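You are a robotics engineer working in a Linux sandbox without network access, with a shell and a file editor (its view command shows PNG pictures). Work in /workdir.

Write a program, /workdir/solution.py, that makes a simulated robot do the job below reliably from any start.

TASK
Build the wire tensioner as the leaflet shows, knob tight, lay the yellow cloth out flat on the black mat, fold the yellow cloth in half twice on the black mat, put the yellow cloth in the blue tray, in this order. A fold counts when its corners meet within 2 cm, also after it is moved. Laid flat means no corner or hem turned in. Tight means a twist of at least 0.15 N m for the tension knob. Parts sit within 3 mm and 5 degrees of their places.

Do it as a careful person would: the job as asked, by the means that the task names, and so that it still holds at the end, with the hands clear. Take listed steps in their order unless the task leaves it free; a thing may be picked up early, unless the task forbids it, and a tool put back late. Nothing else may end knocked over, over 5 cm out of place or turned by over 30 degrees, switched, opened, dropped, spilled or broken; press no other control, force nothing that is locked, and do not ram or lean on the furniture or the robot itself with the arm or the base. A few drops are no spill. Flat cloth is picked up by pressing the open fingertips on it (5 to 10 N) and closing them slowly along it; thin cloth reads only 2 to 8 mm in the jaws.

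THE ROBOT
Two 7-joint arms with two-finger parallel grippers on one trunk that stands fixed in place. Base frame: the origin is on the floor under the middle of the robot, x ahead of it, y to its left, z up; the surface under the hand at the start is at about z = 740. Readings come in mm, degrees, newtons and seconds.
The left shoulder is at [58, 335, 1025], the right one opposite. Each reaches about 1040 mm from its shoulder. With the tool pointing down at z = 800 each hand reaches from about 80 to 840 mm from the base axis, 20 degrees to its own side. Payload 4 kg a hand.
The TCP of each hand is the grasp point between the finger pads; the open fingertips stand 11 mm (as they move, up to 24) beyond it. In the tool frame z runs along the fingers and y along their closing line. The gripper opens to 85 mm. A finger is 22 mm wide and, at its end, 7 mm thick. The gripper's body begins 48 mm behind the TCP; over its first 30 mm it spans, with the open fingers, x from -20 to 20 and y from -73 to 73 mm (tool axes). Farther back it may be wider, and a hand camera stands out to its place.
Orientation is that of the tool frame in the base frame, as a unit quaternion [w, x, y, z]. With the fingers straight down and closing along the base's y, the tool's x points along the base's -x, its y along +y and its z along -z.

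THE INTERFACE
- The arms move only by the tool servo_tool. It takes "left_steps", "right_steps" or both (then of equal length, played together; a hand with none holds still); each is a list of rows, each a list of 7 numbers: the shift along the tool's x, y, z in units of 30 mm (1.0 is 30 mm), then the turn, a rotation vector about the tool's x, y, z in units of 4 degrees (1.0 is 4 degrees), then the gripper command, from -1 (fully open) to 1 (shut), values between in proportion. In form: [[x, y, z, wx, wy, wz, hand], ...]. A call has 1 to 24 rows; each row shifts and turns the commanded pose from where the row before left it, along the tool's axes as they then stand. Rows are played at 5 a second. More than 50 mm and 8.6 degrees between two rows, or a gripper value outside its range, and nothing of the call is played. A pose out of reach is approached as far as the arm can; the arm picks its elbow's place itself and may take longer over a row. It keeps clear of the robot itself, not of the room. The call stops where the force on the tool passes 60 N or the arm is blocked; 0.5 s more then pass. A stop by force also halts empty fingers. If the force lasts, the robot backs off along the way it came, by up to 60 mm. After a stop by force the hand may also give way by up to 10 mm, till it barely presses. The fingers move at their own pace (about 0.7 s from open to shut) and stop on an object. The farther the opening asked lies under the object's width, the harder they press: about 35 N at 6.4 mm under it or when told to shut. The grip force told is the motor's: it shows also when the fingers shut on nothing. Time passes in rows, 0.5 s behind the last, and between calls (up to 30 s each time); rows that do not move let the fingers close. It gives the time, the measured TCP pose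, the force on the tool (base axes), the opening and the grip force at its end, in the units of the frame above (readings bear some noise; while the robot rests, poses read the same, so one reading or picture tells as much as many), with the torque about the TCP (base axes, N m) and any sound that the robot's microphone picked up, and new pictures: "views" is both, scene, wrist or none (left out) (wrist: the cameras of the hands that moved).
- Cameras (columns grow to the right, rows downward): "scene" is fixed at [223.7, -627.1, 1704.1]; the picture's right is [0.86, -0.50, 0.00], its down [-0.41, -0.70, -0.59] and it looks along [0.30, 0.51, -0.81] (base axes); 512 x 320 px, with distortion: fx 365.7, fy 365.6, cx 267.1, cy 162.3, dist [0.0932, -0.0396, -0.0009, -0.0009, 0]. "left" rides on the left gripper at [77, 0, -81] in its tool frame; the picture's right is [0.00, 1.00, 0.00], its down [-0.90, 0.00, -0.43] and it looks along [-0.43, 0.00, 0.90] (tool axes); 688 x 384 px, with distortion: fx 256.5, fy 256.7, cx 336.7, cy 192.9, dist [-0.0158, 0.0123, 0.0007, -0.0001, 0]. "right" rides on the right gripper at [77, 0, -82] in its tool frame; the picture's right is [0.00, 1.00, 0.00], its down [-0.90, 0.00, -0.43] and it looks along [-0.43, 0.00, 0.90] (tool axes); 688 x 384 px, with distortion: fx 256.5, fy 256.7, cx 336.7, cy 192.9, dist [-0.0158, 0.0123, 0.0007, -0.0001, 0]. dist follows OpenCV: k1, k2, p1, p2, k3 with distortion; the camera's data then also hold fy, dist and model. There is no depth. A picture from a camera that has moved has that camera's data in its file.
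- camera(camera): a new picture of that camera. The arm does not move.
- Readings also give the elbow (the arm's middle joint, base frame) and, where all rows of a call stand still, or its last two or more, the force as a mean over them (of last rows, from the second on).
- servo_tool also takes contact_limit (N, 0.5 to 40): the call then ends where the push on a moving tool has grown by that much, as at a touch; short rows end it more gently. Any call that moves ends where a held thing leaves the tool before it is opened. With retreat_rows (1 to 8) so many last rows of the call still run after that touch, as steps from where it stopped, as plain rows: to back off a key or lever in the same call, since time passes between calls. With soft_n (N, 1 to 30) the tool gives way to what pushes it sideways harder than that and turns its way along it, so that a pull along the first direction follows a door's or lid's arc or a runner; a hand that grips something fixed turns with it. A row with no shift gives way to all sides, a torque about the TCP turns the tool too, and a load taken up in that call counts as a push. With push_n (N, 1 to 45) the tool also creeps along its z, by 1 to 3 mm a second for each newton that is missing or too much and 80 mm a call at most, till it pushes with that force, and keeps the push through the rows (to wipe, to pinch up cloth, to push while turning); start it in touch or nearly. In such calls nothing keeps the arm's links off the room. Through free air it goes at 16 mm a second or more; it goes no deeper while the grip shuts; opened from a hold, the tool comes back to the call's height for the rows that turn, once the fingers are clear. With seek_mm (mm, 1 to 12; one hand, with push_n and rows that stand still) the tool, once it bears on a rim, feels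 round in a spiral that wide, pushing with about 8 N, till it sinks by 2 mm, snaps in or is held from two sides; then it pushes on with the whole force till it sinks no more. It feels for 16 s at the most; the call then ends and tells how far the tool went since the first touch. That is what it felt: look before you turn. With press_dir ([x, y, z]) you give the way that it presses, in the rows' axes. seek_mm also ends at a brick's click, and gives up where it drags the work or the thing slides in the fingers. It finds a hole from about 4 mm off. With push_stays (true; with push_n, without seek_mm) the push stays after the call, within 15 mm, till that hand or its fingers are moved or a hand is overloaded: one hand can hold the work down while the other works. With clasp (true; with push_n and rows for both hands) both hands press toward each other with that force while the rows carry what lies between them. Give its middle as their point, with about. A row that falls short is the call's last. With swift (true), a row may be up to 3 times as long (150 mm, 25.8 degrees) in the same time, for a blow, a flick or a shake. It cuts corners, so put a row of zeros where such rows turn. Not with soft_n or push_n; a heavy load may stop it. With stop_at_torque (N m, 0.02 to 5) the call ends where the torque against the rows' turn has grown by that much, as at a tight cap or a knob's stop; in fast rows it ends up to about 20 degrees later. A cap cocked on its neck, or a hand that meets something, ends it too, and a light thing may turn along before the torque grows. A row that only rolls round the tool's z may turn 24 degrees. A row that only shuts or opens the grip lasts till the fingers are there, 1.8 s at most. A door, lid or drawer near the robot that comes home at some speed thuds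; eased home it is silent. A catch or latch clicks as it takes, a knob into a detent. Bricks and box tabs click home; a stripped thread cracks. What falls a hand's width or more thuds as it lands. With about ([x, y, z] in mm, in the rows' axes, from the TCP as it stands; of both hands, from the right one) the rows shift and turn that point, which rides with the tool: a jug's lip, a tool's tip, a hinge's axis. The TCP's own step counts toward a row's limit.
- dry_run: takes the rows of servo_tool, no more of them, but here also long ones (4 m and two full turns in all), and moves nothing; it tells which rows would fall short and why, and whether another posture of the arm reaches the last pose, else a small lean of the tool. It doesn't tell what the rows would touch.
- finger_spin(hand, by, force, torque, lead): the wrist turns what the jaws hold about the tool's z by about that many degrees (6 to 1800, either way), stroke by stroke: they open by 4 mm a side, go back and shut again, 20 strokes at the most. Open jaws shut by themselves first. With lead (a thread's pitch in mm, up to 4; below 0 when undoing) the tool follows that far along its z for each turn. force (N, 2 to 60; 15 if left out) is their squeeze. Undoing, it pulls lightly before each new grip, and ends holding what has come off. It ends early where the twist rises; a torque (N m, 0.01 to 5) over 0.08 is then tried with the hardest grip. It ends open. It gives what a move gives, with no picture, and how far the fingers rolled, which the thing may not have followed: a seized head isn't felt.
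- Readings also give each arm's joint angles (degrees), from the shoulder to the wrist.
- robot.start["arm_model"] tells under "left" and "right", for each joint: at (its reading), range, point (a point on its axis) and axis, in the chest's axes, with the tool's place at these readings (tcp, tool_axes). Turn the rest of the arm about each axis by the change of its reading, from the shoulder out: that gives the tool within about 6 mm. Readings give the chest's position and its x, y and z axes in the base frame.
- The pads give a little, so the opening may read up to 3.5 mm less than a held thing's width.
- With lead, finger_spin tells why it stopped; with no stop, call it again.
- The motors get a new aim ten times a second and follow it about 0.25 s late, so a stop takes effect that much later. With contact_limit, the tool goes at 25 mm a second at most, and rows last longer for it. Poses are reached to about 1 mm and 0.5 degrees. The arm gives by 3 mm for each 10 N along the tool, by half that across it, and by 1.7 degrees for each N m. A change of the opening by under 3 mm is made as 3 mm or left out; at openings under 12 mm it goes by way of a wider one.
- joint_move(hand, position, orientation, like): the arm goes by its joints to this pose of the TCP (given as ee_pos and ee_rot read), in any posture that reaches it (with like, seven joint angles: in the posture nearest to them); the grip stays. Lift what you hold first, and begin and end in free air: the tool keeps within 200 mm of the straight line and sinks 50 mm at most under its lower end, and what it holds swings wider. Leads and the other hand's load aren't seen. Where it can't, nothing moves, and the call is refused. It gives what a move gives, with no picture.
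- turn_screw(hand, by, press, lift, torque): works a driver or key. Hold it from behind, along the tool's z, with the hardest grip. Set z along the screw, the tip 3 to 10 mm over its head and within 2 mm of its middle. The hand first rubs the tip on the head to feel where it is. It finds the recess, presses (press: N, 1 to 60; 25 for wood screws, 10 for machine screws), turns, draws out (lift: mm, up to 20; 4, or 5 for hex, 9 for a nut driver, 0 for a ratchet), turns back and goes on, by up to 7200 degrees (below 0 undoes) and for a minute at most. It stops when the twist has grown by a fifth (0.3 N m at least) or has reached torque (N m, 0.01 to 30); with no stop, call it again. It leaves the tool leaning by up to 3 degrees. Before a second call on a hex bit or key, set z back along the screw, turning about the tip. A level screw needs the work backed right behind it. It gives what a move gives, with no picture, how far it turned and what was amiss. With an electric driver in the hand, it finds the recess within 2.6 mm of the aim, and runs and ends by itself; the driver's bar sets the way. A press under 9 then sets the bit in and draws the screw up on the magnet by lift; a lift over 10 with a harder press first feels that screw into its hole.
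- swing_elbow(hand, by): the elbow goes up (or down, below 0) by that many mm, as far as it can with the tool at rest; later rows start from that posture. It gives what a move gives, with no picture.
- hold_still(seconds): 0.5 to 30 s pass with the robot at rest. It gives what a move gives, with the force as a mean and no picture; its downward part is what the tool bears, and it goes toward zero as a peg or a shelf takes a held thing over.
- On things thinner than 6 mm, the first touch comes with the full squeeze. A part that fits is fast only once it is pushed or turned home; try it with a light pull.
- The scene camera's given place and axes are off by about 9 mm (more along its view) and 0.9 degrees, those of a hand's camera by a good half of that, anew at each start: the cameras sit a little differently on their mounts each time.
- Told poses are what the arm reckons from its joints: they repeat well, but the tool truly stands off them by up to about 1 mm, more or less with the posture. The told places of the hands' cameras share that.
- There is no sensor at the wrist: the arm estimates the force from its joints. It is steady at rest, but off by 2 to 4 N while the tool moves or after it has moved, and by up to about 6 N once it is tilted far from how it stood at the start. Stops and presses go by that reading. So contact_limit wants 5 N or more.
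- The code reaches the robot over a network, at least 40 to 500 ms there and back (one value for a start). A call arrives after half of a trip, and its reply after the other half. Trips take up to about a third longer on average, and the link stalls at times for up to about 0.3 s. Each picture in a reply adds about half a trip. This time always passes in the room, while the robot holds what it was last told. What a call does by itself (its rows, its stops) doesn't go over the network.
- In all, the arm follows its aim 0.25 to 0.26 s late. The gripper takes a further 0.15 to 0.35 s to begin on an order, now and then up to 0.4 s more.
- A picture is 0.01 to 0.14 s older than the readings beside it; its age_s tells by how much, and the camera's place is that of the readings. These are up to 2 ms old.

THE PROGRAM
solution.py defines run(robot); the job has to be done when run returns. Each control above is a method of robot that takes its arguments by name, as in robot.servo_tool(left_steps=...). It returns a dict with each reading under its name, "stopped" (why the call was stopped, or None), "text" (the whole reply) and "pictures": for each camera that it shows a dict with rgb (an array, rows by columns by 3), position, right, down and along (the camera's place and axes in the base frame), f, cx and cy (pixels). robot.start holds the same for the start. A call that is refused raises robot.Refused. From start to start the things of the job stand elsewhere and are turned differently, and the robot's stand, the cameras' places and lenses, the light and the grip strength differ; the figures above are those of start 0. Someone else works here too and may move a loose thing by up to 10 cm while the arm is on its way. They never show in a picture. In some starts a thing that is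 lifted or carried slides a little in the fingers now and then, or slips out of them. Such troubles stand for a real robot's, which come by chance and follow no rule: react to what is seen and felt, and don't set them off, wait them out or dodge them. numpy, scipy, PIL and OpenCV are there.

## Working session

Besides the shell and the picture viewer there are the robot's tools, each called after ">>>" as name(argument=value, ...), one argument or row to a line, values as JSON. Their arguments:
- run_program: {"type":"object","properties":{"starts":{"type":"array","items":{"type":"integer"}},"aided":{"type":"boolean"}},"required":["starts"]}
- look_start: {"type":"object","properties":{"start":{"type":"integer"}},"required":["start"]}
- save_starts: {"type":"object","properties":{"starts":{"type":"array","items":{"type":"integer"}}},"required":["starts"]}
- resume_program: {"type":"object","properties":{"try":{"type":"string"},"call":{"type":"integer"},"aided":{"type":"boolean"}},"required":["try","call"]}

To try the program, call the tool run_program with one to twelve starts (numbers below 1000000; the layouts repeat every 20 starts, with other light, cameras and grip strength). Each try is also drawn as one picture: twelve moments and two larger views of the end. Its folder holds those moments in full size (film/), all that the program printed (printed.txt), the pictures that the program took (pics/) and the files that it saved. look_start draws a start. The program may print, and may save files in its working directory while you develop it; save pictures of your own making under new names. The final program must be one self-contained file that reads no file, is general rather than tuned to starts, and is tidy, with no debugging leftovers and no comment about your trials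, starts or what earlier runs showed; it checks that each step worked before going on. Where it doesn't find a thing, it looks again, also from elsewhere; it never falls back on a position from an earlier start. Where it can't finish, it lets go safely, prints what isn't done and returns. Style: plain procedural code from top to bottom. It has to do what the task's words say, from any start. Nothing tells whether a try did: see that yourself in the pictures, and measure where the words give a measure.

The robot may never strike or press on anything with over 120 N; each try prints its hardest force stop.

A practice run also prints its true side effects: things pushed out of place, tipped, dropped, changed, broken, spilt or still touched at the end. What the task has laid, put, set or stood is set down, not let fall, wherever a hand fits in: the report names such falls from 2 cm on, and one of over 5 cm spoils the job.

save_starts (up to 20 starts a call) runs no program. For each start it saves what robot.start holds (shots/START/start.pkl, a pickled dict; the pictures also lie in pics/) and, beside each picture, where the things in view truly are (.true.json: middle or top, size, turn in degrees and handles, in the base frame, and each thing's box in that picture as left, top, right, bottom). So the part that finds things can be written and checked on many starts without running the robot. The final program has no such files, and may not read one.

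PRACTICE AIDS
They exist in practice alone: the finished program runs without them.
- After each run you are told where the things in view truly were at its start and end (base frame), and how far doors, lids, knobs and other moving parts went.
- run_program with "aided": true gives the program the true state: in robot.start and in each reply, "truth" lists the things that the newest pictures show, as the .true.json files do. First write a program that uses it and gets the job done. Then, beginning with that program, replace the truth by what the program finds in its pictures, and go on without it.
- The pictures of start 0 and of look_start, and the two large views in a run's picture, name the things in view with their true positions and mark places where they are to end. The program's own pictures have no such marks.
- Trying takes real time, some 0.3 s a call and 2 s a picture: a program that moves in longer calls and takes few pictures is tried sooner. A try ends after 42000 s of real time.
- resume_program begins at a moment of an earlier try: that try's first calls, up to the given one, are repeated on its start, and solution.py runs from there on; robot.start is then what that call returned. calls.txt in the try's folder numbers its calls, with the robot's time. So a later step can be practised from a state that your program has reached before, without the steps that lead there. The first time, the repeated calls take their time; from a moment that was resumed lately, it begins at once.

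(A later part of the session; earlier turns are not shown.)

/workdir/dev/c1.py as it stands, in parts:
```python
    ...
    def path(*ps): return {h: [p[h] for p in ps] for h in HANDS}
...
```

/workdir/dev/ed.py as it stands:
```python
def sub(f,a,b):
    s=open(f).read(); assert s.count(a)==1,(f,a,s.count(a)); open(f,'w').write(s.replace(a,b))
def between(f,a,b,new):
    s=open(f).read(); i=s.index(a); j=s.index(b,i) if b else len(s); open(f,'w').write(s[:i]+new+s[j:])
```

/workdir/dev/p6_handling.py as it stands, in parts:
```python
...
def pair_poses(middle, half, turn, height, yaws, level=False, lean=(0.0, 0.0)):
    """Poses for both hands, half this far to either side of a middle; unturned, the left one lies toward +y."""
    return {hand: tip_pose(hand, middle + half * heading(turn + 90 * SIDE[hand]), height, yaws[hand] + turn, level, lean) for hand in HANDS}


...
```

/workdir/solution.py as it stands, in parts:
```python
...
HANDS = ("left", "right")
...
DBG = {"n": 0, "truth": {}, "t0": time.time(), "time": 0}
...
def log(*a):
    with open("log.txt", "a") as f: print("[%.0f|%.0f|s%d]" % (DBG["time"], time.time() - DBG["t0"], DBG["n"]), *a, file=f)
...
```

```bash
cd /workdir/dev; cat p6_handling.py
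```

```text
# ---------------------------------------------------------------- handling the cloth

PINCH_GAP, PINCH_INSET, PINCH_FORCE = 48.0, 12, 9.0
HANDS_APART = 145
DEEPEST_EAR = 38
ROUNDS = 200
BOXES = {"tray": ((220, 240), 25), "tub": ((150, 170), 40)}


def pinch_from(place, direction, share=1.0, gap=PINCH_GAP):
    """A pinch with one fingertip at this place and the other a gap away; share is how much of the way the first one sweeps."""
    return {"at": place + gap / 2 * unit(direction), "line": bearing(direction), "gap": gap, "share": share}


def pinch_along_hem(stretch, inward):
    """A pinch that gathers the corner at the start of a stretch of outline along its hem."""
    along = unit(stretch[PINCH_INSET + 48] - stretch[PINCH_INSET])
    return pinch_from(stretch[PINCH_INSET] + 9 * unit(inward - along * (inward @ along)), along)


def pinch_across_tip(outline, index, gap=PINCH_GAP):
    """A pinch that takes a point of the outline from both sides."""
    before, after = outline.take([index - 35, index + 35], 0, mode="wrap")
    across = unit(after - before)
    inward = heading(bearing(across) + 90)
    middle = (before + after) / 2
    middle = middle + max(20 - (middle - outline[index]) @ inward, 0) * inward
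    return pinch_from(middle - gap / 2 * across, across, 0.5, gap)


def pinches_at(outline, index, past=0):
    """The ways to pinch a tip of the outline: along the hem after it or before it, so far past it, or across it if it is narrow."""
    if distance(*outline.take([index - 60, index + 60], 0, mode="wrap")) < 62:
        return [dict(pinch_across_tip(outline, index), beyond=22)] * 2
    hems = [outline.take(index + sense * np.arange(past, past + 70), 0, mode="wrap") for sense in (1, -1)]
    return [dict(pinch_along_hem(hem, heading(bearing(hem[60] - hem[0]) + turn)), beyond=PINCH_INSET + PINCH_GAP + 1.3 * past)
            for hem, turn in zip(hems, (90, -90))]


def tall_things():
    return [([world["foot"]["middle"]], 8), ([eyelet_place()], 0), (world["leaflet"], -35)]


def room_at(xy, yaw, gap):
    """The least distance from a hand that works on the mat here to the things that stand round it."""
    return room_for_hand(xy, yaw, gap, [(plate_points(), 2), (world["rims"], 8)], tall_things())


def fit_hand(hand, pinch, turn, goal):
    """The pinch with a yaw at which this hand can make it and then bring it, turned by so much, to the goal; or None."""
    options = []
    for yaw in np.arange(-540, 540, 180) + (pinch["line"] + 90) % 180:
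        strain = max(abs(yaw - middle_yaw(hand, pinch["at"])), abs(yaw + turn - middle_yaw(hand, goal)))
        room = room_at(pinch["at"], yaw, pinch["gap"])
        if strain < 163 and room > 4 and reaches(hand, tip_pose(hand, pinch["at"], 0, yaw, level=pinch["gap"] > 0)):
            room = min(room, *(room_at(goal + (x, 0), yaw + turn, pinch["gap"]) for x in (-40, 0, 40)))
            options.append((strain + 4 * max(25 - room, 0), yaw))
    return dict(pinch, yaw=min(options)[1]) if options else None


def sweep_jaws(pinches, opening, force):
    """Shut or open the jaws slowly with the fingertips pressed on the cloth, each finger going its share of the way."""
    steps = {}
    for hand, pinch in pinches.items():
        shares = np.concatenate([np.zeros(3), np.linspace(0, 1, 12), [1]])
        gaps = (pinch["gap"] + 6) * shares if opening else pinch["gap"] * (1 - shares)
        drift = (pinch["share"] - 0.5) * np.sign(heading(pinch["line"]) @ heading(pinch["yaw"] + 90))
        steps[hand + "_steps"] = [[0.0, float(drift * (before - gap) / 30), 0.0, 0.0, 0.0, 0.0, grip_for(gap)]
                                  for before, gap in zip(gaps, gaps[1:])]
        arm[hand]["grip"] = grip_for(gaps[-1])
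    if note(bot.servo_tool(**steps, push_n=force))["stopped"]:
        set_jaws({hand: pinch["gap"] * opening for hand, pinch in pinches.items()}, 5)


def fingertips(hand):
    """The place over which the hand's shut fingertips stand."""
    return (arm[hand]["pose"][:3] + tip_reach(0) * axes_of(arm[hand]["pose"])[:, 2])[:2]


def gripping(hands):
    return all(0.6 < arm[hand]["gap"] < 30 for hand in hands)


def hover(pinches, height):
    """Bring the hands over their pinches, from a fresh posture if they fall short. Returns whether they are there."""
    for hand, pinch in pinches.items():
        arm[hand]["grip"] = grip_for(pinch["gap"])
    poses = {hand: tip_pose(hand, pinch["at"], height, pinch["yaw"], level=True) for hand, pinch in pinches.items()}
    if cross_over(poses, over_stud(), step=48):
        return True
    for hand in pinches:
        log("hover again", hand, arm[hand]["joints"], arm[hand]["pose"], poses[hand])
        park(hand, afresh=True)
    return cross_over(poses, over_stud(), step=48)


def pinch_up(pinches, above=28):
    """Press the open fingertips on the cloth and shut them along it. Returns whether every hand has hold of it."""
    if not hover(pinches, above):
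        log("hover missed", [(arm[h]["pose"], pinches[h]) for h in pinches])
        return False
    follow({hand: [tip_pose(hand, pinch["at"], 1, pinch["yaw"], level=True)] for hand, pinch in pinches.items()}, 5, contact_limit=8)
    sweep_jaws(pinches, False, PINCH_FORCE)
    log("pinched", [(h, arm[h]["gap"], arm[h]["pose"].round()) for h in pinches])
    return gripping(pinches)


def finger_pose(xy, height, gap, yaw, lean, toward):
    """The pose with the inner edge of the fingertip that lies toward this side this high over a place."""
    pose = pose_at(xy, world["mat_z"] + height, yaw, lean)
    axes = axes_of(pose)
    pose[:3] -= tip_reach(gap) * axes[:, 2] + gap / 2 * axes[:, 1] * np.sign(axes[:2, 1] @ toward)
    return pose


def work_jaws(hand, pose_for, gaps, **options):
    """Take the jaws from the first of these openings through the others, the hand moving as the poses that go with them do."""
    arm[hand]["grip"] = grip_for(gaps[-1])
    rows = [row_between(pose_for(before), pose_for(gap), grip_for(gap)) for before, gap in zip(gaps, gaps[1:])]
    if note(bot.servo_tool(**{hand + "_steps": rows}, **options))["stopped"]:
        set_jaws({hand: gaps[-1]})


def take_folded_edge(hand, spot, inward, yaw, first, layers):
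    """Set one fingertip on a spot of the cloth and sweep the folded edge up against it with the other. Returns whether it is held.

    The hand leans just so much that the one finger bears the load while the other skims the mat."""
    def pose_for(gap, height=0.0):
        return finger_pose(spot, height, gap, yaw, lean_toward(inward, min(np.degrees(0.9 * layers / (gap + 7)), 10)), inward)

    arm[hand]["grip"] = grip_for(first)
    if not travel(hand, pose_for(first, 40), over_stud(), step=48):
        return False
    lower(hand, pose_for(first, 2), 5, 8)
    work_jaws(hand, pose_for, [first] * 3 + list(np.linspace(first, 0, 15)) + [0], push_n=8)
    log("edge", arm[hand]["gap"]); shoot(hand, "edge")
    return gripping([hand])


def carry(stations, step, holders=None):
    """Take the held cloth through these stations, each a pose for every hand.

    Returns whether the hands, or the holders among them, have come to the last one and still hold it."""
    hands = list(stations[0])
    for attempt in range(5):
        stopped = follow({hand: [poses[hand] for poses in stations] for hand in hands}, step) or ""
        for hand in hands:
            if "left the tool" in stopped and hand + " hand" in stopped:
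                set_jaws({hand: 33})
        misses = [max(miss(hand, poses[hand]) for hand in hands) for poses in stations]
        if misses[-1] < 10 or not gripping(holders or hands):
            break
        log("short", [(stations[-1][h].round(), arm[h]["pose"].round(), arm[h]["joints"].round()) for h in hands], DBG["reply"]["text"].split("time_s")[0][:200])
        stations = stations[min(np.argmin(misses) + attempt % 2, len(stations) - 1):]
    return gripping(holders or hands) and misses[-1] < 25


def let_go():
    """Set down on the mat whatever the hands still hold, and open them."""
    holders = [hand for hand in HANDS if gripping([hand])]
    if len(holders) == 1 and arm[holders[0]]["pose"][2] > world["mat_z"] + 50:
        hand = holders[0]
        other = HANDS[hand == "left"]
        park(other)
        drape(hand, arm[hand]["pose"][3], arm[hand]["pose"][2] - world["mat_z"])
    elif holders:
        follow({hand: [tip_pose(hand, arm[hand]["pose"], 8, arm[hand]["pose"][3])] for hand in holders}, 20, contact_limit=8)
    set_jaws({hand: 60 for hand in HANDS})


# ---------------------------------------------------------------- laying the cloth out flat

def drape_line(hand):
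    """Where this hand ends when it drapes the cloth across the mat, and the direction in which it goes."""
    middle = world["mat"]["middle"]
    end = np.array([min(middle[0] + 150, 730), middle[1] + 10 + 130 * SIDE[hand]])
    return end, heading(np.degrees(np.arccos((end[0] - middle[0] + 175) / 415)) * SIDE[hand])


def drape(hand, yaw, length):
    """Let the cloth hang from one hand and trail it out over the mat, so that its lowest corner ends up showing."""
    end, way = drape_line(hand)
    run = min(length + 110, 500)
    here = arm[hand]["pose"]
    lifted = [tip_pose(hand, here, 150, here[3]), tip_pose(hand, (here[:2] + end - run * way) / 2, length, (here[3] + yaw) / 2)]
    lifted = [pose for pose in lifted if pose[2] > here[2]]
    stations = [(run, length), (run - 45, length - 25), (45, 45), (0, 6)]
    trailing = [tip_pose(hand, end - back * way, height, yaw) for back, height in stations]
    if not carry([{hand: pose} for pose in lifted + trailing], 35) and gripping([hand]):
        lower(hand, tip_pose(hand, world["mat"]["middle"], 60, arm[hand]["pose"][3]), 20, 12)
    world["last held"] = [fingertips(hand)]
    set_jaws({hand: 50})


def heap_in(picture, centre, half):
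    """The outline of the heap of cloth in this picture, or None."""
    outline = cloth_in([picture], centre, half, 20)
    return outline if outline is not None and area_of(outline) > 6000 else None


def box_in(picture, name, centre, half):
    """The rim of the blue tray or of the white tub in this picture, or None."""
    sides, height = BOXES[name]
    rgb, valid, origin = top_view(picture, centre, half, world["table"] + height, 2.0)
    red, _, blue = np.moveaxis(np.log(blur(rgb, 0.8) + 4), -1, 0)
    wooden = valid & (red - blue > 0.2)
    if not wooden.any():
        return None
    red, blue = red - np.median(red[wooden]), blue - np.median(blue[wooden])
    pale, bluish = valid & (blue > 0.47) & (red > -0.12), valid & (blue - red > 0.78)
    labels, count = ndimage.label(closed(opened(bluish, 1), 5) if name == "tray" else closed(pale, 2))
    for label in range(1, count + 1):
        box = rectangle_of(labels == label, origin, 2.0)
        if np.abs(np.sort(box["sides"]) - sides).max() < 25:
            return box
    return None


def note_rim(box):
    """Add a box's rim to the things that the fingers keep off."""
    if box is not None:
        corners = cv2.boxPoints((tuple(box["middle"]), tuple(box["sides"]), box["yaw"]))
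        world["rims"] = np.vstack([world["rims"], *np.linspace(corners, np.roll(corners, 1, 0), 60)])


def find_heap():
    """Look over the table for the cloth. Returns the hand on its side, and its outline."""
    for hand, y in (("left", 340), ("left", 120), ("left", 540), ("right", -150), ("right", -400)):
        xy = np.array([min(world["mat"]["middle"][0], 540), world["mat"]["middle"][1] + y])
        arm[hand]["grip"] = -1.0
        park(HANDS[hand == "left"])
        travel(hand, viewing_pose(xy, world["table"] + 440, 90 * SIDE[hand], 10), over_stud(), step=48, within=15)
        picture = shoot(hand)
        heap = heap_in(picture, xy + (80, 0), 400)
        note_rim(box_in(picture, "tray", xy, 400))
        if heap is not None:
            note_rim(box_in(picture, "tub", heap.mean(0), 220))
            return hand, heap
    raise Trouble("the yellow cloth was not found")


def corner_pinch(hand, heap, inset):
    """Look from straight above at the heap's near corner on the mat's side. Returns a pinch there, clear of all rims, or None."""
    outward = heading(-135 * SIDE[hand])
    corner = heap[np.argmax(heap @ outward)]
    for _ in range(4):
        yaw = wrist_yaws(hand, corner, bearing(heap.mean(0) - corner) + 90 * SIDE[hand], 360.0) or [180 * SIDE[hand]]
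        travel(hand, viewing_pose(corner, world["table"] + 270, yaw[0], 15), over_stud(), step=48, within=15)
        heap = heap_in(shoot(hand), corner, 300)
        if heap is None:
            return None
        before, corner = corner, heap[np.argmax(heap @ outward - 0.2 * np.linalg.norm(heap - corner, axis=1))]
        if distance(corner, before) < 20:
            inward = unit(heap.mean(0) - corner)
            pinch = max((pinch_from(corner + on * inward, inward) for on in range(inset, inset + 140, 4)),
                        key=lambda p: min(room_for_hand(p["at"], p["line"] + 90, p["gap"] + 16, [(world["rims"], 0)], []), 4))
            log("inset", inset, round(distance(pinch["at"], corner) - 24))
            return dict(pinch, yaw=yaw[0] + wrap(pinch["line"] + 90 - yaw[0], 180))
    return None


def fetch_cloth():
    """Pinch the heap by a corner and tow it out over the mat, so that the hems beside that corner come to lie straight."""
    for attempt in range(8):
        hand, heap = find_heap()
        pinch = corner_pinch(hand, heap, 20 + 7 * attempt)
        if pinch is None:
            continue
        if pinch_up({hand: pinch}, 60):
            start = pinch["at"]
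            end = np.array([min(world["mat"]["middle"][0] + 20, 560), world["mat"]["middle"][1] - 150 * SIDE[hand]])
            turn = wrap(bearing(start - end) - pinch["line"])
            stations = ((0, 60, 0), (0.12, 130, 0), (0.55, 130, 0), (0.9, 65, 10), (1.06, 50, 30), (1, 8, 30))
            if carry([{hand: tip_pose(hand, start + share * (end - start), height, pinch["yaw"] + min(2 * share, 1) * turn,
                                      lean=lean_toward(end - start, lean))} for share, height, lean in stations], 25):
                set_jaws({hand: 50})
                world["last held"] = [end]
                return
        let_go()
    raise Trouble("the yellow cloth could not be picked up")


def cloth_middle(depth, width, way):
    """Where the middle of a cloth this deep and wide should lie: on the mat, with room ahead of the hem that is held."""
    mat = world["mat"]
    play = np.maximum((mat["sides"] - (depth, width)) / 2 - 16, 0)
    wanted = (min(mat["middle"][0] + way * (150 - depth / 2), 560), max(mat["middle"][1] + 15, 30))
    return np.clip(wanted, mat["middle"] - play, mat["middle"] + play)


def plan_spread(pinches, inward, depth, ridges=False):
    """Share two pinches out between the hands, so that the cloth, which lies inward of them, can be laid along x; or None.

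    With ridges, the pinches gather the cloth along the direction in which it is laid."""
< truncated lines 297-337 >
...return False


def draw_taut(height, longest, force=5):
    """Draw the hands apart, at most this far, till the cloth pulls. Returns half the distance at which it is just taut."""
    middle, half, turn, yaws = held_pair()
    if 2 * half < longest:
        follow({hand: [pose] for hand, pose in pair_poses(middle, longest / 2, turn, height, yaws).items()}, 4, contact_limit=force)
    log("taut", round(half), round(held_pair()[1]), round(longest / 2), [(arm[h]["force"][1], arm[h]["gap"]) for h in HANDS])
    return max(held_pair()[1] - 8, half)


def spread(job):
    """Lift the cloth by two pinches, touch it down on a shallow slope and trail it out over the mat.

    Returns whether it was held by the ends of a diagonal."""
    pinches, depth, ridges, forward = job["pinches"], job["depth"], job["ridges"], np.array([job["way"], 0.0])
    limit = 175 if job["way"] > 0 else world["mat"]["middle"][0] + 222
    start = job["middle"] - min(job["way"] * (job["middle"][0] - limit), depth / 2 + 110) * forward
    hanging = depth - PINCH_GAP - 7 if ridges else min(depth + 31, LONG_SIDE - 9)
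    taut = np.clip((LONG_SIDE + SHORT_SIDE - depth - 14 - distance(*(pinch["at"] for pinch in pinches.values()))) / 2, 0, 20)
    if not (pinch_up(pinches) and lift_pair(start, 0, hanging + 16, taut if ridges else 0)):
        let_go()
        return False
    _, half, _, yaws = held_pair()
    if ridges:
        yaws = {hand: yaw + wrap(90 - yaw, 180) for hand, yaw in yaws.items()}
    else:
        beyond = sum(pinch["beyond"] for pinch in pinches.values())
        half = draw_taut(hanging + 16, np.hypot(LONG_SIDE, SHORT_SIDE) - beyond - 30)
        if job.get("tug"):
            draw_taut(hanging + 16, 2 * half + 66, 14)
        depth = 240 if 2 * half + beyond > 385 else LONG_SIDE if 2 * half + beyond < 318 else SHORT_SIDE
        hanging = depth - 9
        log("span", round(2 * half + beyond), job["depth"], depth)
    end = job["middle"] + (hanging - depth / 2) * forward
    while half > 80 and min(room_at(end - back * forward + (0, SIDE[hand] * half), yaws[hand], PINCH_GAP)
                            for hand in HANDS for back in (0, 50)) < 6:
        half -= 10

    def poses(stations):
        return [pair_poses(end - back * forward, half, 0, height, yaws, height < 50, lean_toward(forward, lean))
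                for back, height, lean in stations]

    run = distance(start, end)
    trailing = poses([(run, hanging + 16, 0), (0.9 * hanging + 0.1 * run, hanging - 14, 0), (55, 45, 0), (0, 28, 0)])
    landing = poses([(0, 24, 25), (4, 7, 25), (7, 5, 12), (7, 4, 0)] if ridges else [(-4, 3, 0)])
    if not (carry(trailing, 25) and carry(landing, 8)):
        let_go()
        return False
    sweep_jaws(pinches, True, 3)
    world["last held"] = [end + (depth - hanging) * forward + (0, SIDE[hand] * half) for hand in HANDS]
    return depth < SHORT_SIDE


def press_and_draw(spots, shifts, force=6):
    """Press each hand's shut fingers on a spot of the cloth and draw it along the mat."""
    poses, moves = {}, {hand: np.pad(shifts[hand], (0, 4)) for hand in HANDS}
    for hand in HANDS:
        press = fit_hand(hand, {"at": spots[hand], "line": bearing(shifts[hand]), "gap": 0}, 0, spots[hand] + shifts[hand])
        if press is None:
            log("no draw", hand, spots[hand])
            return
        ends = [tip_pose(hand, spots[hand] + share * shifts[hand], 1, press["yaw"]) - share * moves[hand] for share in (0, 1)]
        poses[hand], arm[hand]["grip"] = max(ends, key=lambda pose: np.hypot(*pose[4:])), 1.0
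    if cross_over({hand: pose + (0, 0, 27, 0, 0, 0) for hand, pose in poses.items()}, over_stud(), step=48):
        follow({hand: [pose] for hand, pose in poses.items()}, 5, contact_limit=8)
        follow({hand: [arm[hand]["pose"]] * 3 + [arm[hand]["pose"] + moves[hand]] for hand in HANDS}, 4, push_n=force)
        log("drawn", [arm[h]["force"] for h in HANDS], [arm[h]["joints"][[3, 5]] for h in HANDS])
    else: log("hover missed in draw", poses)


def pull_hem(outline, far):
    """Press the shut fingers on both corners of the far or the near hem and draw the slack out of the cloth."""
    corners = corners_of(outline)
    ends = corners[[2, 1]] if far else corners[[3, 0]]
    across = unit(ends[0] - ends[1])
    outward = heading(bearing(across) + (-90 if far else 90))
    lacking = np.maximum(lacking_of(outline) - 4, 0)
    room = world["mat"]["sides"][0] / 2 - ((ends - world["mat"]["middle"]) @ outward).max()
    overhang = max(8 - within_rectangle(corners[[3, 0]] if far else corners[[2, 1]], world["mat"]).min(), 0)
    pull = np.clip(min(lacking[::2].max() + 25, 60) + overhang, 8, max(room - 10, 8)) * outward
    widen = min(lacking[1 if far else 3] / 2 + 2, 15) * across
    spots = {hand: end - 11 * outward - 14 * SIDE[hand] * across for hand, end in zip(HANDS, ends)}
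    press_and_draw(spots, {hand: pull + SIDE[hand] * widen for hand in HANDS})


def from_last_hold(tip):
    return min((distance(tip["at"], place) for place in world["last held"]), default=LONG_SIDE)


def hem_spread(outline, tips, stalls):
    """The spread by the stretch of outline that looks most like a whole hem, or None.

    After rounds without gain it takes, in turn, a hem across from and a hem beside the one held last, and then tugs them too."""
    jobs = []
    wide_open, tug = share_of(outline) > 0.7, stalls in (3, 4, 5)
    for first, last in product(tips, tips):
        stretch = stretch_of(outline, first, last)
        chord = distance(first["at"], last["at"])
        if not (170 < chord < LONG_SIDE + 15 and len(stretch) < min(1.6 * chord, LONG_SIDE + 40)):
            continue
        inward = inward_of(stretch)
        length = min((LONG_SIDE, SHORT_SIDE), key=lambda side: abs(side - len(stretch) + 3))
        bulge = -((stretch - stretch[0]) @ inward).min()
        held = sum(from_last_hold(tip) < 75 for tip in (first, last))
        score = np.sqrt(first["score"] * last["score"]) / (1 + ((length - len(stretch)) / 50) ** 2 + (bulge / 25) ** 2)
        score *= 0.2 ** abs(held - (stalls + 1) % 2) if stalls else 0.65 ** held
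        square = all(65 < tip["angle"] < 115 and tip["blunt"] < 10 for tip in (first, last))
        ridges = bool(wide_open and square and chord > length - 45 and not tug)
        pinches = [pinches_at(outline, tip["index"], 0 if ridges else int(np.clip(1.5 * (tip["blunt"] - 5), 0, 45)))[way]
                   for tip, way in ((first, ridges), (last, not ridges))]
        job = plan_spread(pinches, inward, LONG_SIDE + SHORT_SIDE - length, ridges)
        if job:
            jobs.append(dict(job, score=score * (1 - abs(job["turn"]) / 1000), tug=tug))
    return max(jobs, key=lambda job: job["score"], default=None)


def diagonal_spread(outline):
    """The spread by the two ends of the cloth if it lies stretched out from corner to corner, or None."""
    apart = np.linalg.norm(outline[::3, None] - outline[None, ::3], axis=-1)
    ends = 3 * np.array(np.unravel_index(apart.argmax(), apart.shape))
    if apart.max() < (345 if len(world["last held"]) == 1 else 365):
        return None
    across = heading(bearing(outline[ends[0]] - outline[ends[1]]) + 90)
    pairs = list(zip(pinches_at(outline, ends[0]), pinches_at(outline, ends[1])))
    jobs = (plan_spread(pair, sense * np.sign(across[0]) * across, 240) for sense in (-1, 1) for pair in pairs)
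    return next(filter(None, jobs), None)


def drape_by_tip(outline, tips, skip):
    """Drape the cloth from a tip that is corner-like and far from its last hold, passing over so many of the best.

    Returns whether a hand could get at one."""
    tips = sorted(tips, key=lambda tip: -tip["score"] * from_last_hold(tip) ** 6)
    for tip, hand in product(tips[skip:] + tips, HANDS):
        end, way = drape_line(hand)
        turn = wrap(bearing(-way) - bearing(tip["inward"]))
        for pinch in filter(None, (fit_hand(hand, pinch, turn, end) for pinch in pinches_at(outline, tip["index"]))):
            park(HANDS[hand == "left"])
            if pinch_up({hand: pinch}):
                drape(hand, pinch["yaw"] + turn, 440)
            else:
                let_go()
            return True
    return False


def shows_ear(outline):
    """Whether the outline is nearly whole, but for the tip of a corner."""
    corners = corners_of(outline)
    missing = [corner_end(outline, corners[k], outward_at(corners, k))[1] for k in range(4)]
    return lacking_of(outline).max() < 75 and any(6.5 < depth < DEEPEST_EAR for depth in missing)


def ears_of(outline, least):
    """Look at each corner from just outside it. Returns those that are turned in: hand, place, outward direction, depth."""
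    corners, ears = corners_of(outline), []
    for pair in ((2, 1), (3, 0)):
        for hand in HANDS:
            arm[hand]["grip"] = -1.0
        cross_over({hand: viewing_pose(corners[k] + 40 * outward_at(corners, k), world["table"] + 260, 90 * SIDE[hand], 20)
                    for hand, k in zip(HANDS, pair)}, over_stud(), step=48, within=15)
        for hand, k in zip(HANDS, pair):
            seen, outward = cloth_in([shoot(hand)], corners[k], 110), outward_at(corners, k)
            end, missing = corner_end(outline if seen is None else seen, corners[k], outward)
            tear("corner", k, end, outward, missing)
            if least < missing < DEEPEST_EAR:
                ears.append((hand, end - max(12 - missing, 0) * outward, outward, max(missing, 12)))
    return ears


def tucked_hem(outline):
    """A corner that is square though a strip of one hem is turned in beside it, in a list like that of the ears.

    It shortens the side that ends there, and the other hem draws in toward it."""
    corners, lacking = corners_of(outline), lacking_of(outline)
    if not (share_of(outline) > 0.955 and 10 < lacking.max() < 30):
        return []
    short, ends = np.argmax(lacking), []
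    for corner, other, beside in (corners.take(short + np.array(order), 0, mode="wrap") for order in ((0, 1, -1), (1, 0, 2))):
        along, outward = unit(beside - corner), unit(corner - other)
        run, out = np.linalg.solve(np.column_stack([along, outward]), (outline - corner).T)
        hand = HANDS[int(corner[1] < corners[:, 1].mean())]
        ends.append((out[(40 < run) & (run < 90)].max(), (hand, corner + 14 * along, outward, 17)))
    return [max(ends, key=lambda end: end[0])[1]]


def nip_ear(hand, spot, yaw, height, rise):
    """Shut the jaws just clear of the cloth, on a tip that stands up from it, and rise toward the end. Returns their opening."""
    arm[hand]["grip"], low = grip_for(56), tip_pose(hand, spot, height, yaw, level=True)
    go(hand, tip_pose(hand, spot, 40, yaw, level=True))
    go(hand, low, step=8, within=0.8)
    snap(hand, "down")
    work_jaws(hand, lambda gap: low + (0, 0, rise * max(1 - gap / 18, 0), 0, 0, 0), [*np.linspace(56, 0, 13), 0, 0])
    log("nip", arm[hand]["gap"]); snap(hand, "nipped")
    return arm[hand]["gap"]


def bend_back(hand, hinge, outward, depth, underneath):
    """Straighten a corner's tip that stays turned in, by bending it as far the other way. Returns whether the hand got at it.

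    A tip that lies underneath is first brought to the top by turning the whole corner over."""
    pinch = fit_hand(hand, {"at": hinge, "line": bearing(outward), "gap": 56}, 0, hinge - 165 * outward)
    park(HANDS[hand == "left"])
    if pinch is None or not hover({hand: pinch}, 40):
        log("no room for ear")
        return False
    yaw = pinch["yaw"]
    name_ear(hinge, outward)

    def along(*stations):
        carry([{hand: tip_pose(hand, hinge - back * outward, height, yaw, height < 10, lean_toward(outward, lean))}
               for back, height, lean in stations], 10)

    def let_fall(toward):
        work_jaws(hand, lambda gap: finger_pose(hinge, 0, gap, yaw, arm[hand]["pose"][4:], -toward), [0, 15, 30, 45, 45])
        go(hand, at_height(hand, arm[hand]["pose"][2] + 35), step=10)
        snap(hand, "risen")

    if not underneath and 0.6 < nip_ear(hand, hinge, yaw, 3.5, 0) < 2.1:
        along((10, 25, 0), (45, 42, 0), (85, 20, 0), (92, 6, 0))
        along((80, 28, 0), (45, 42, -10), (16, 28, -25))
    if underneath and take_folded_edge(hand, hinge - (depth + 10) * outward, -outward, yaw, depth + 24, 1):
        along((depth + 25, 30, 0), (depth + 70, 42, 0), (depth + 128, 8, 0))
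        let_fall(-outward)
        if 0.6 < nip_ear(hand, hinge - (2 * depth + 137) * outward, yaw, 5.5, 3.5) < 2.8:
            along((135, 38, 0), (70, 50, 0), (8, 20, 0), (0, 4, 0))
    let_fall(outward)
    return True


def lay_flat():
    """Work the cloth open on the mat till it lies flat. Returns its outline.

    Draped from a corner it shows the opposite one; spread by both it is a triangle; spread by a hem it opens."""
    best_share, stalls, drapes, bends, triangle, pulls = 0.0, 0, 0, 0, False, []
    while world["rounds"] < ROUNDS:
        world["rounds"] += 1
        outline = look_at_mat()
        tlog("VIEW")
        if outline is None or np.mean(within_rectangle(outline, world["mat"]) > -25) < 0.5:
            fetch_cloth()
            continue
        share = share_of(outline)
        if share > 0.8: log("true", *flatness())
        ears = ears_of(outline, 9.5 if pulls else 6.5) if share > 0.87 and (lies_flat(outline) or shows_ear(outline)) else []
        if stalls and not pulls and not ears:
            ears = tucked_hem(outline)
            log("tucked", ears)
        if ears and bends < 6 and not (bends % 2 and pulls and share < 0.985):
            reached = [bend_back(*ear, bends % 2) for ear in ears]
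            bends, pulls = bends + 1 if any(reached) else 6, pulls or [False, True]
            continue
        if not ears and lies_flat(outline, 9 + min(stalls, 3)) and on_mat(outline):
            return outline
        if share > 0.8 and pulls and (ears or corners_show(outline, 9)):
            log("pull", pulls)
            pull_hem(outline, pulls.pop())
            continue
        stalls = 0 if share > best_share + 0.02 else stalls + 1
        best_share = max(best_share, share)
        hem = hem_spread(outline, all_tips_of(outline), stalls)
        diagonal = None if triangle or share > 0.6 else diagonal_spread(outline)
        least = 0.03 if triangle or share > 0.6 else 0.6 if diagonal else 0.4
        job = hem if hem and hem["score"] > least else diagonal
        log("choice", round(share, 2), stalls, hem and round(hem["score"], 2), bool(diagonal), job and (job is hem, round(job["turn"]), job["way"], job["depth"], job["ridges"]))
        if job and stalls < (6 if share > 0.8 else 3):
            triangle, bends, pulls = spread(job), 0, [job["way"] < 0, job["way"] > 0]
            continue
        if not drape_by_tip(outline, tips_of(outline), drapes % 4 // 3):
            fetch_cloth()
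        best_share, stalls, drapes, triangle, pulls = 0.0, 0, drapes + 1, False, []
    raise Trouble("the cloth does not lie flat")
```

```bash
cd /workdir/dev; python3 - <<'E'
from ed import *
sub('p6_handling.py','''height, yaws[hand] + turn, level, lean) for hand in HANDS}''','''height, yaws[hand] + turn, level, lean)
            for hand in HANDS}''')
E
python3 strip.py /workdir/solution.py; cp p?_*.py old/ctx23/; cp ../solution.py old/ctx23/final_128.py; python3 -c "
import sys; sys.path.insert(0,'/workdir'); import solution; print('ok')"; grep -c "DBG\|log(" ../solution.py; grep -n "DBG\|[^.]log(" ../solution.py
```

```text
undefined: []
unused: []
long lines: [] lines 2501
ok
14
```

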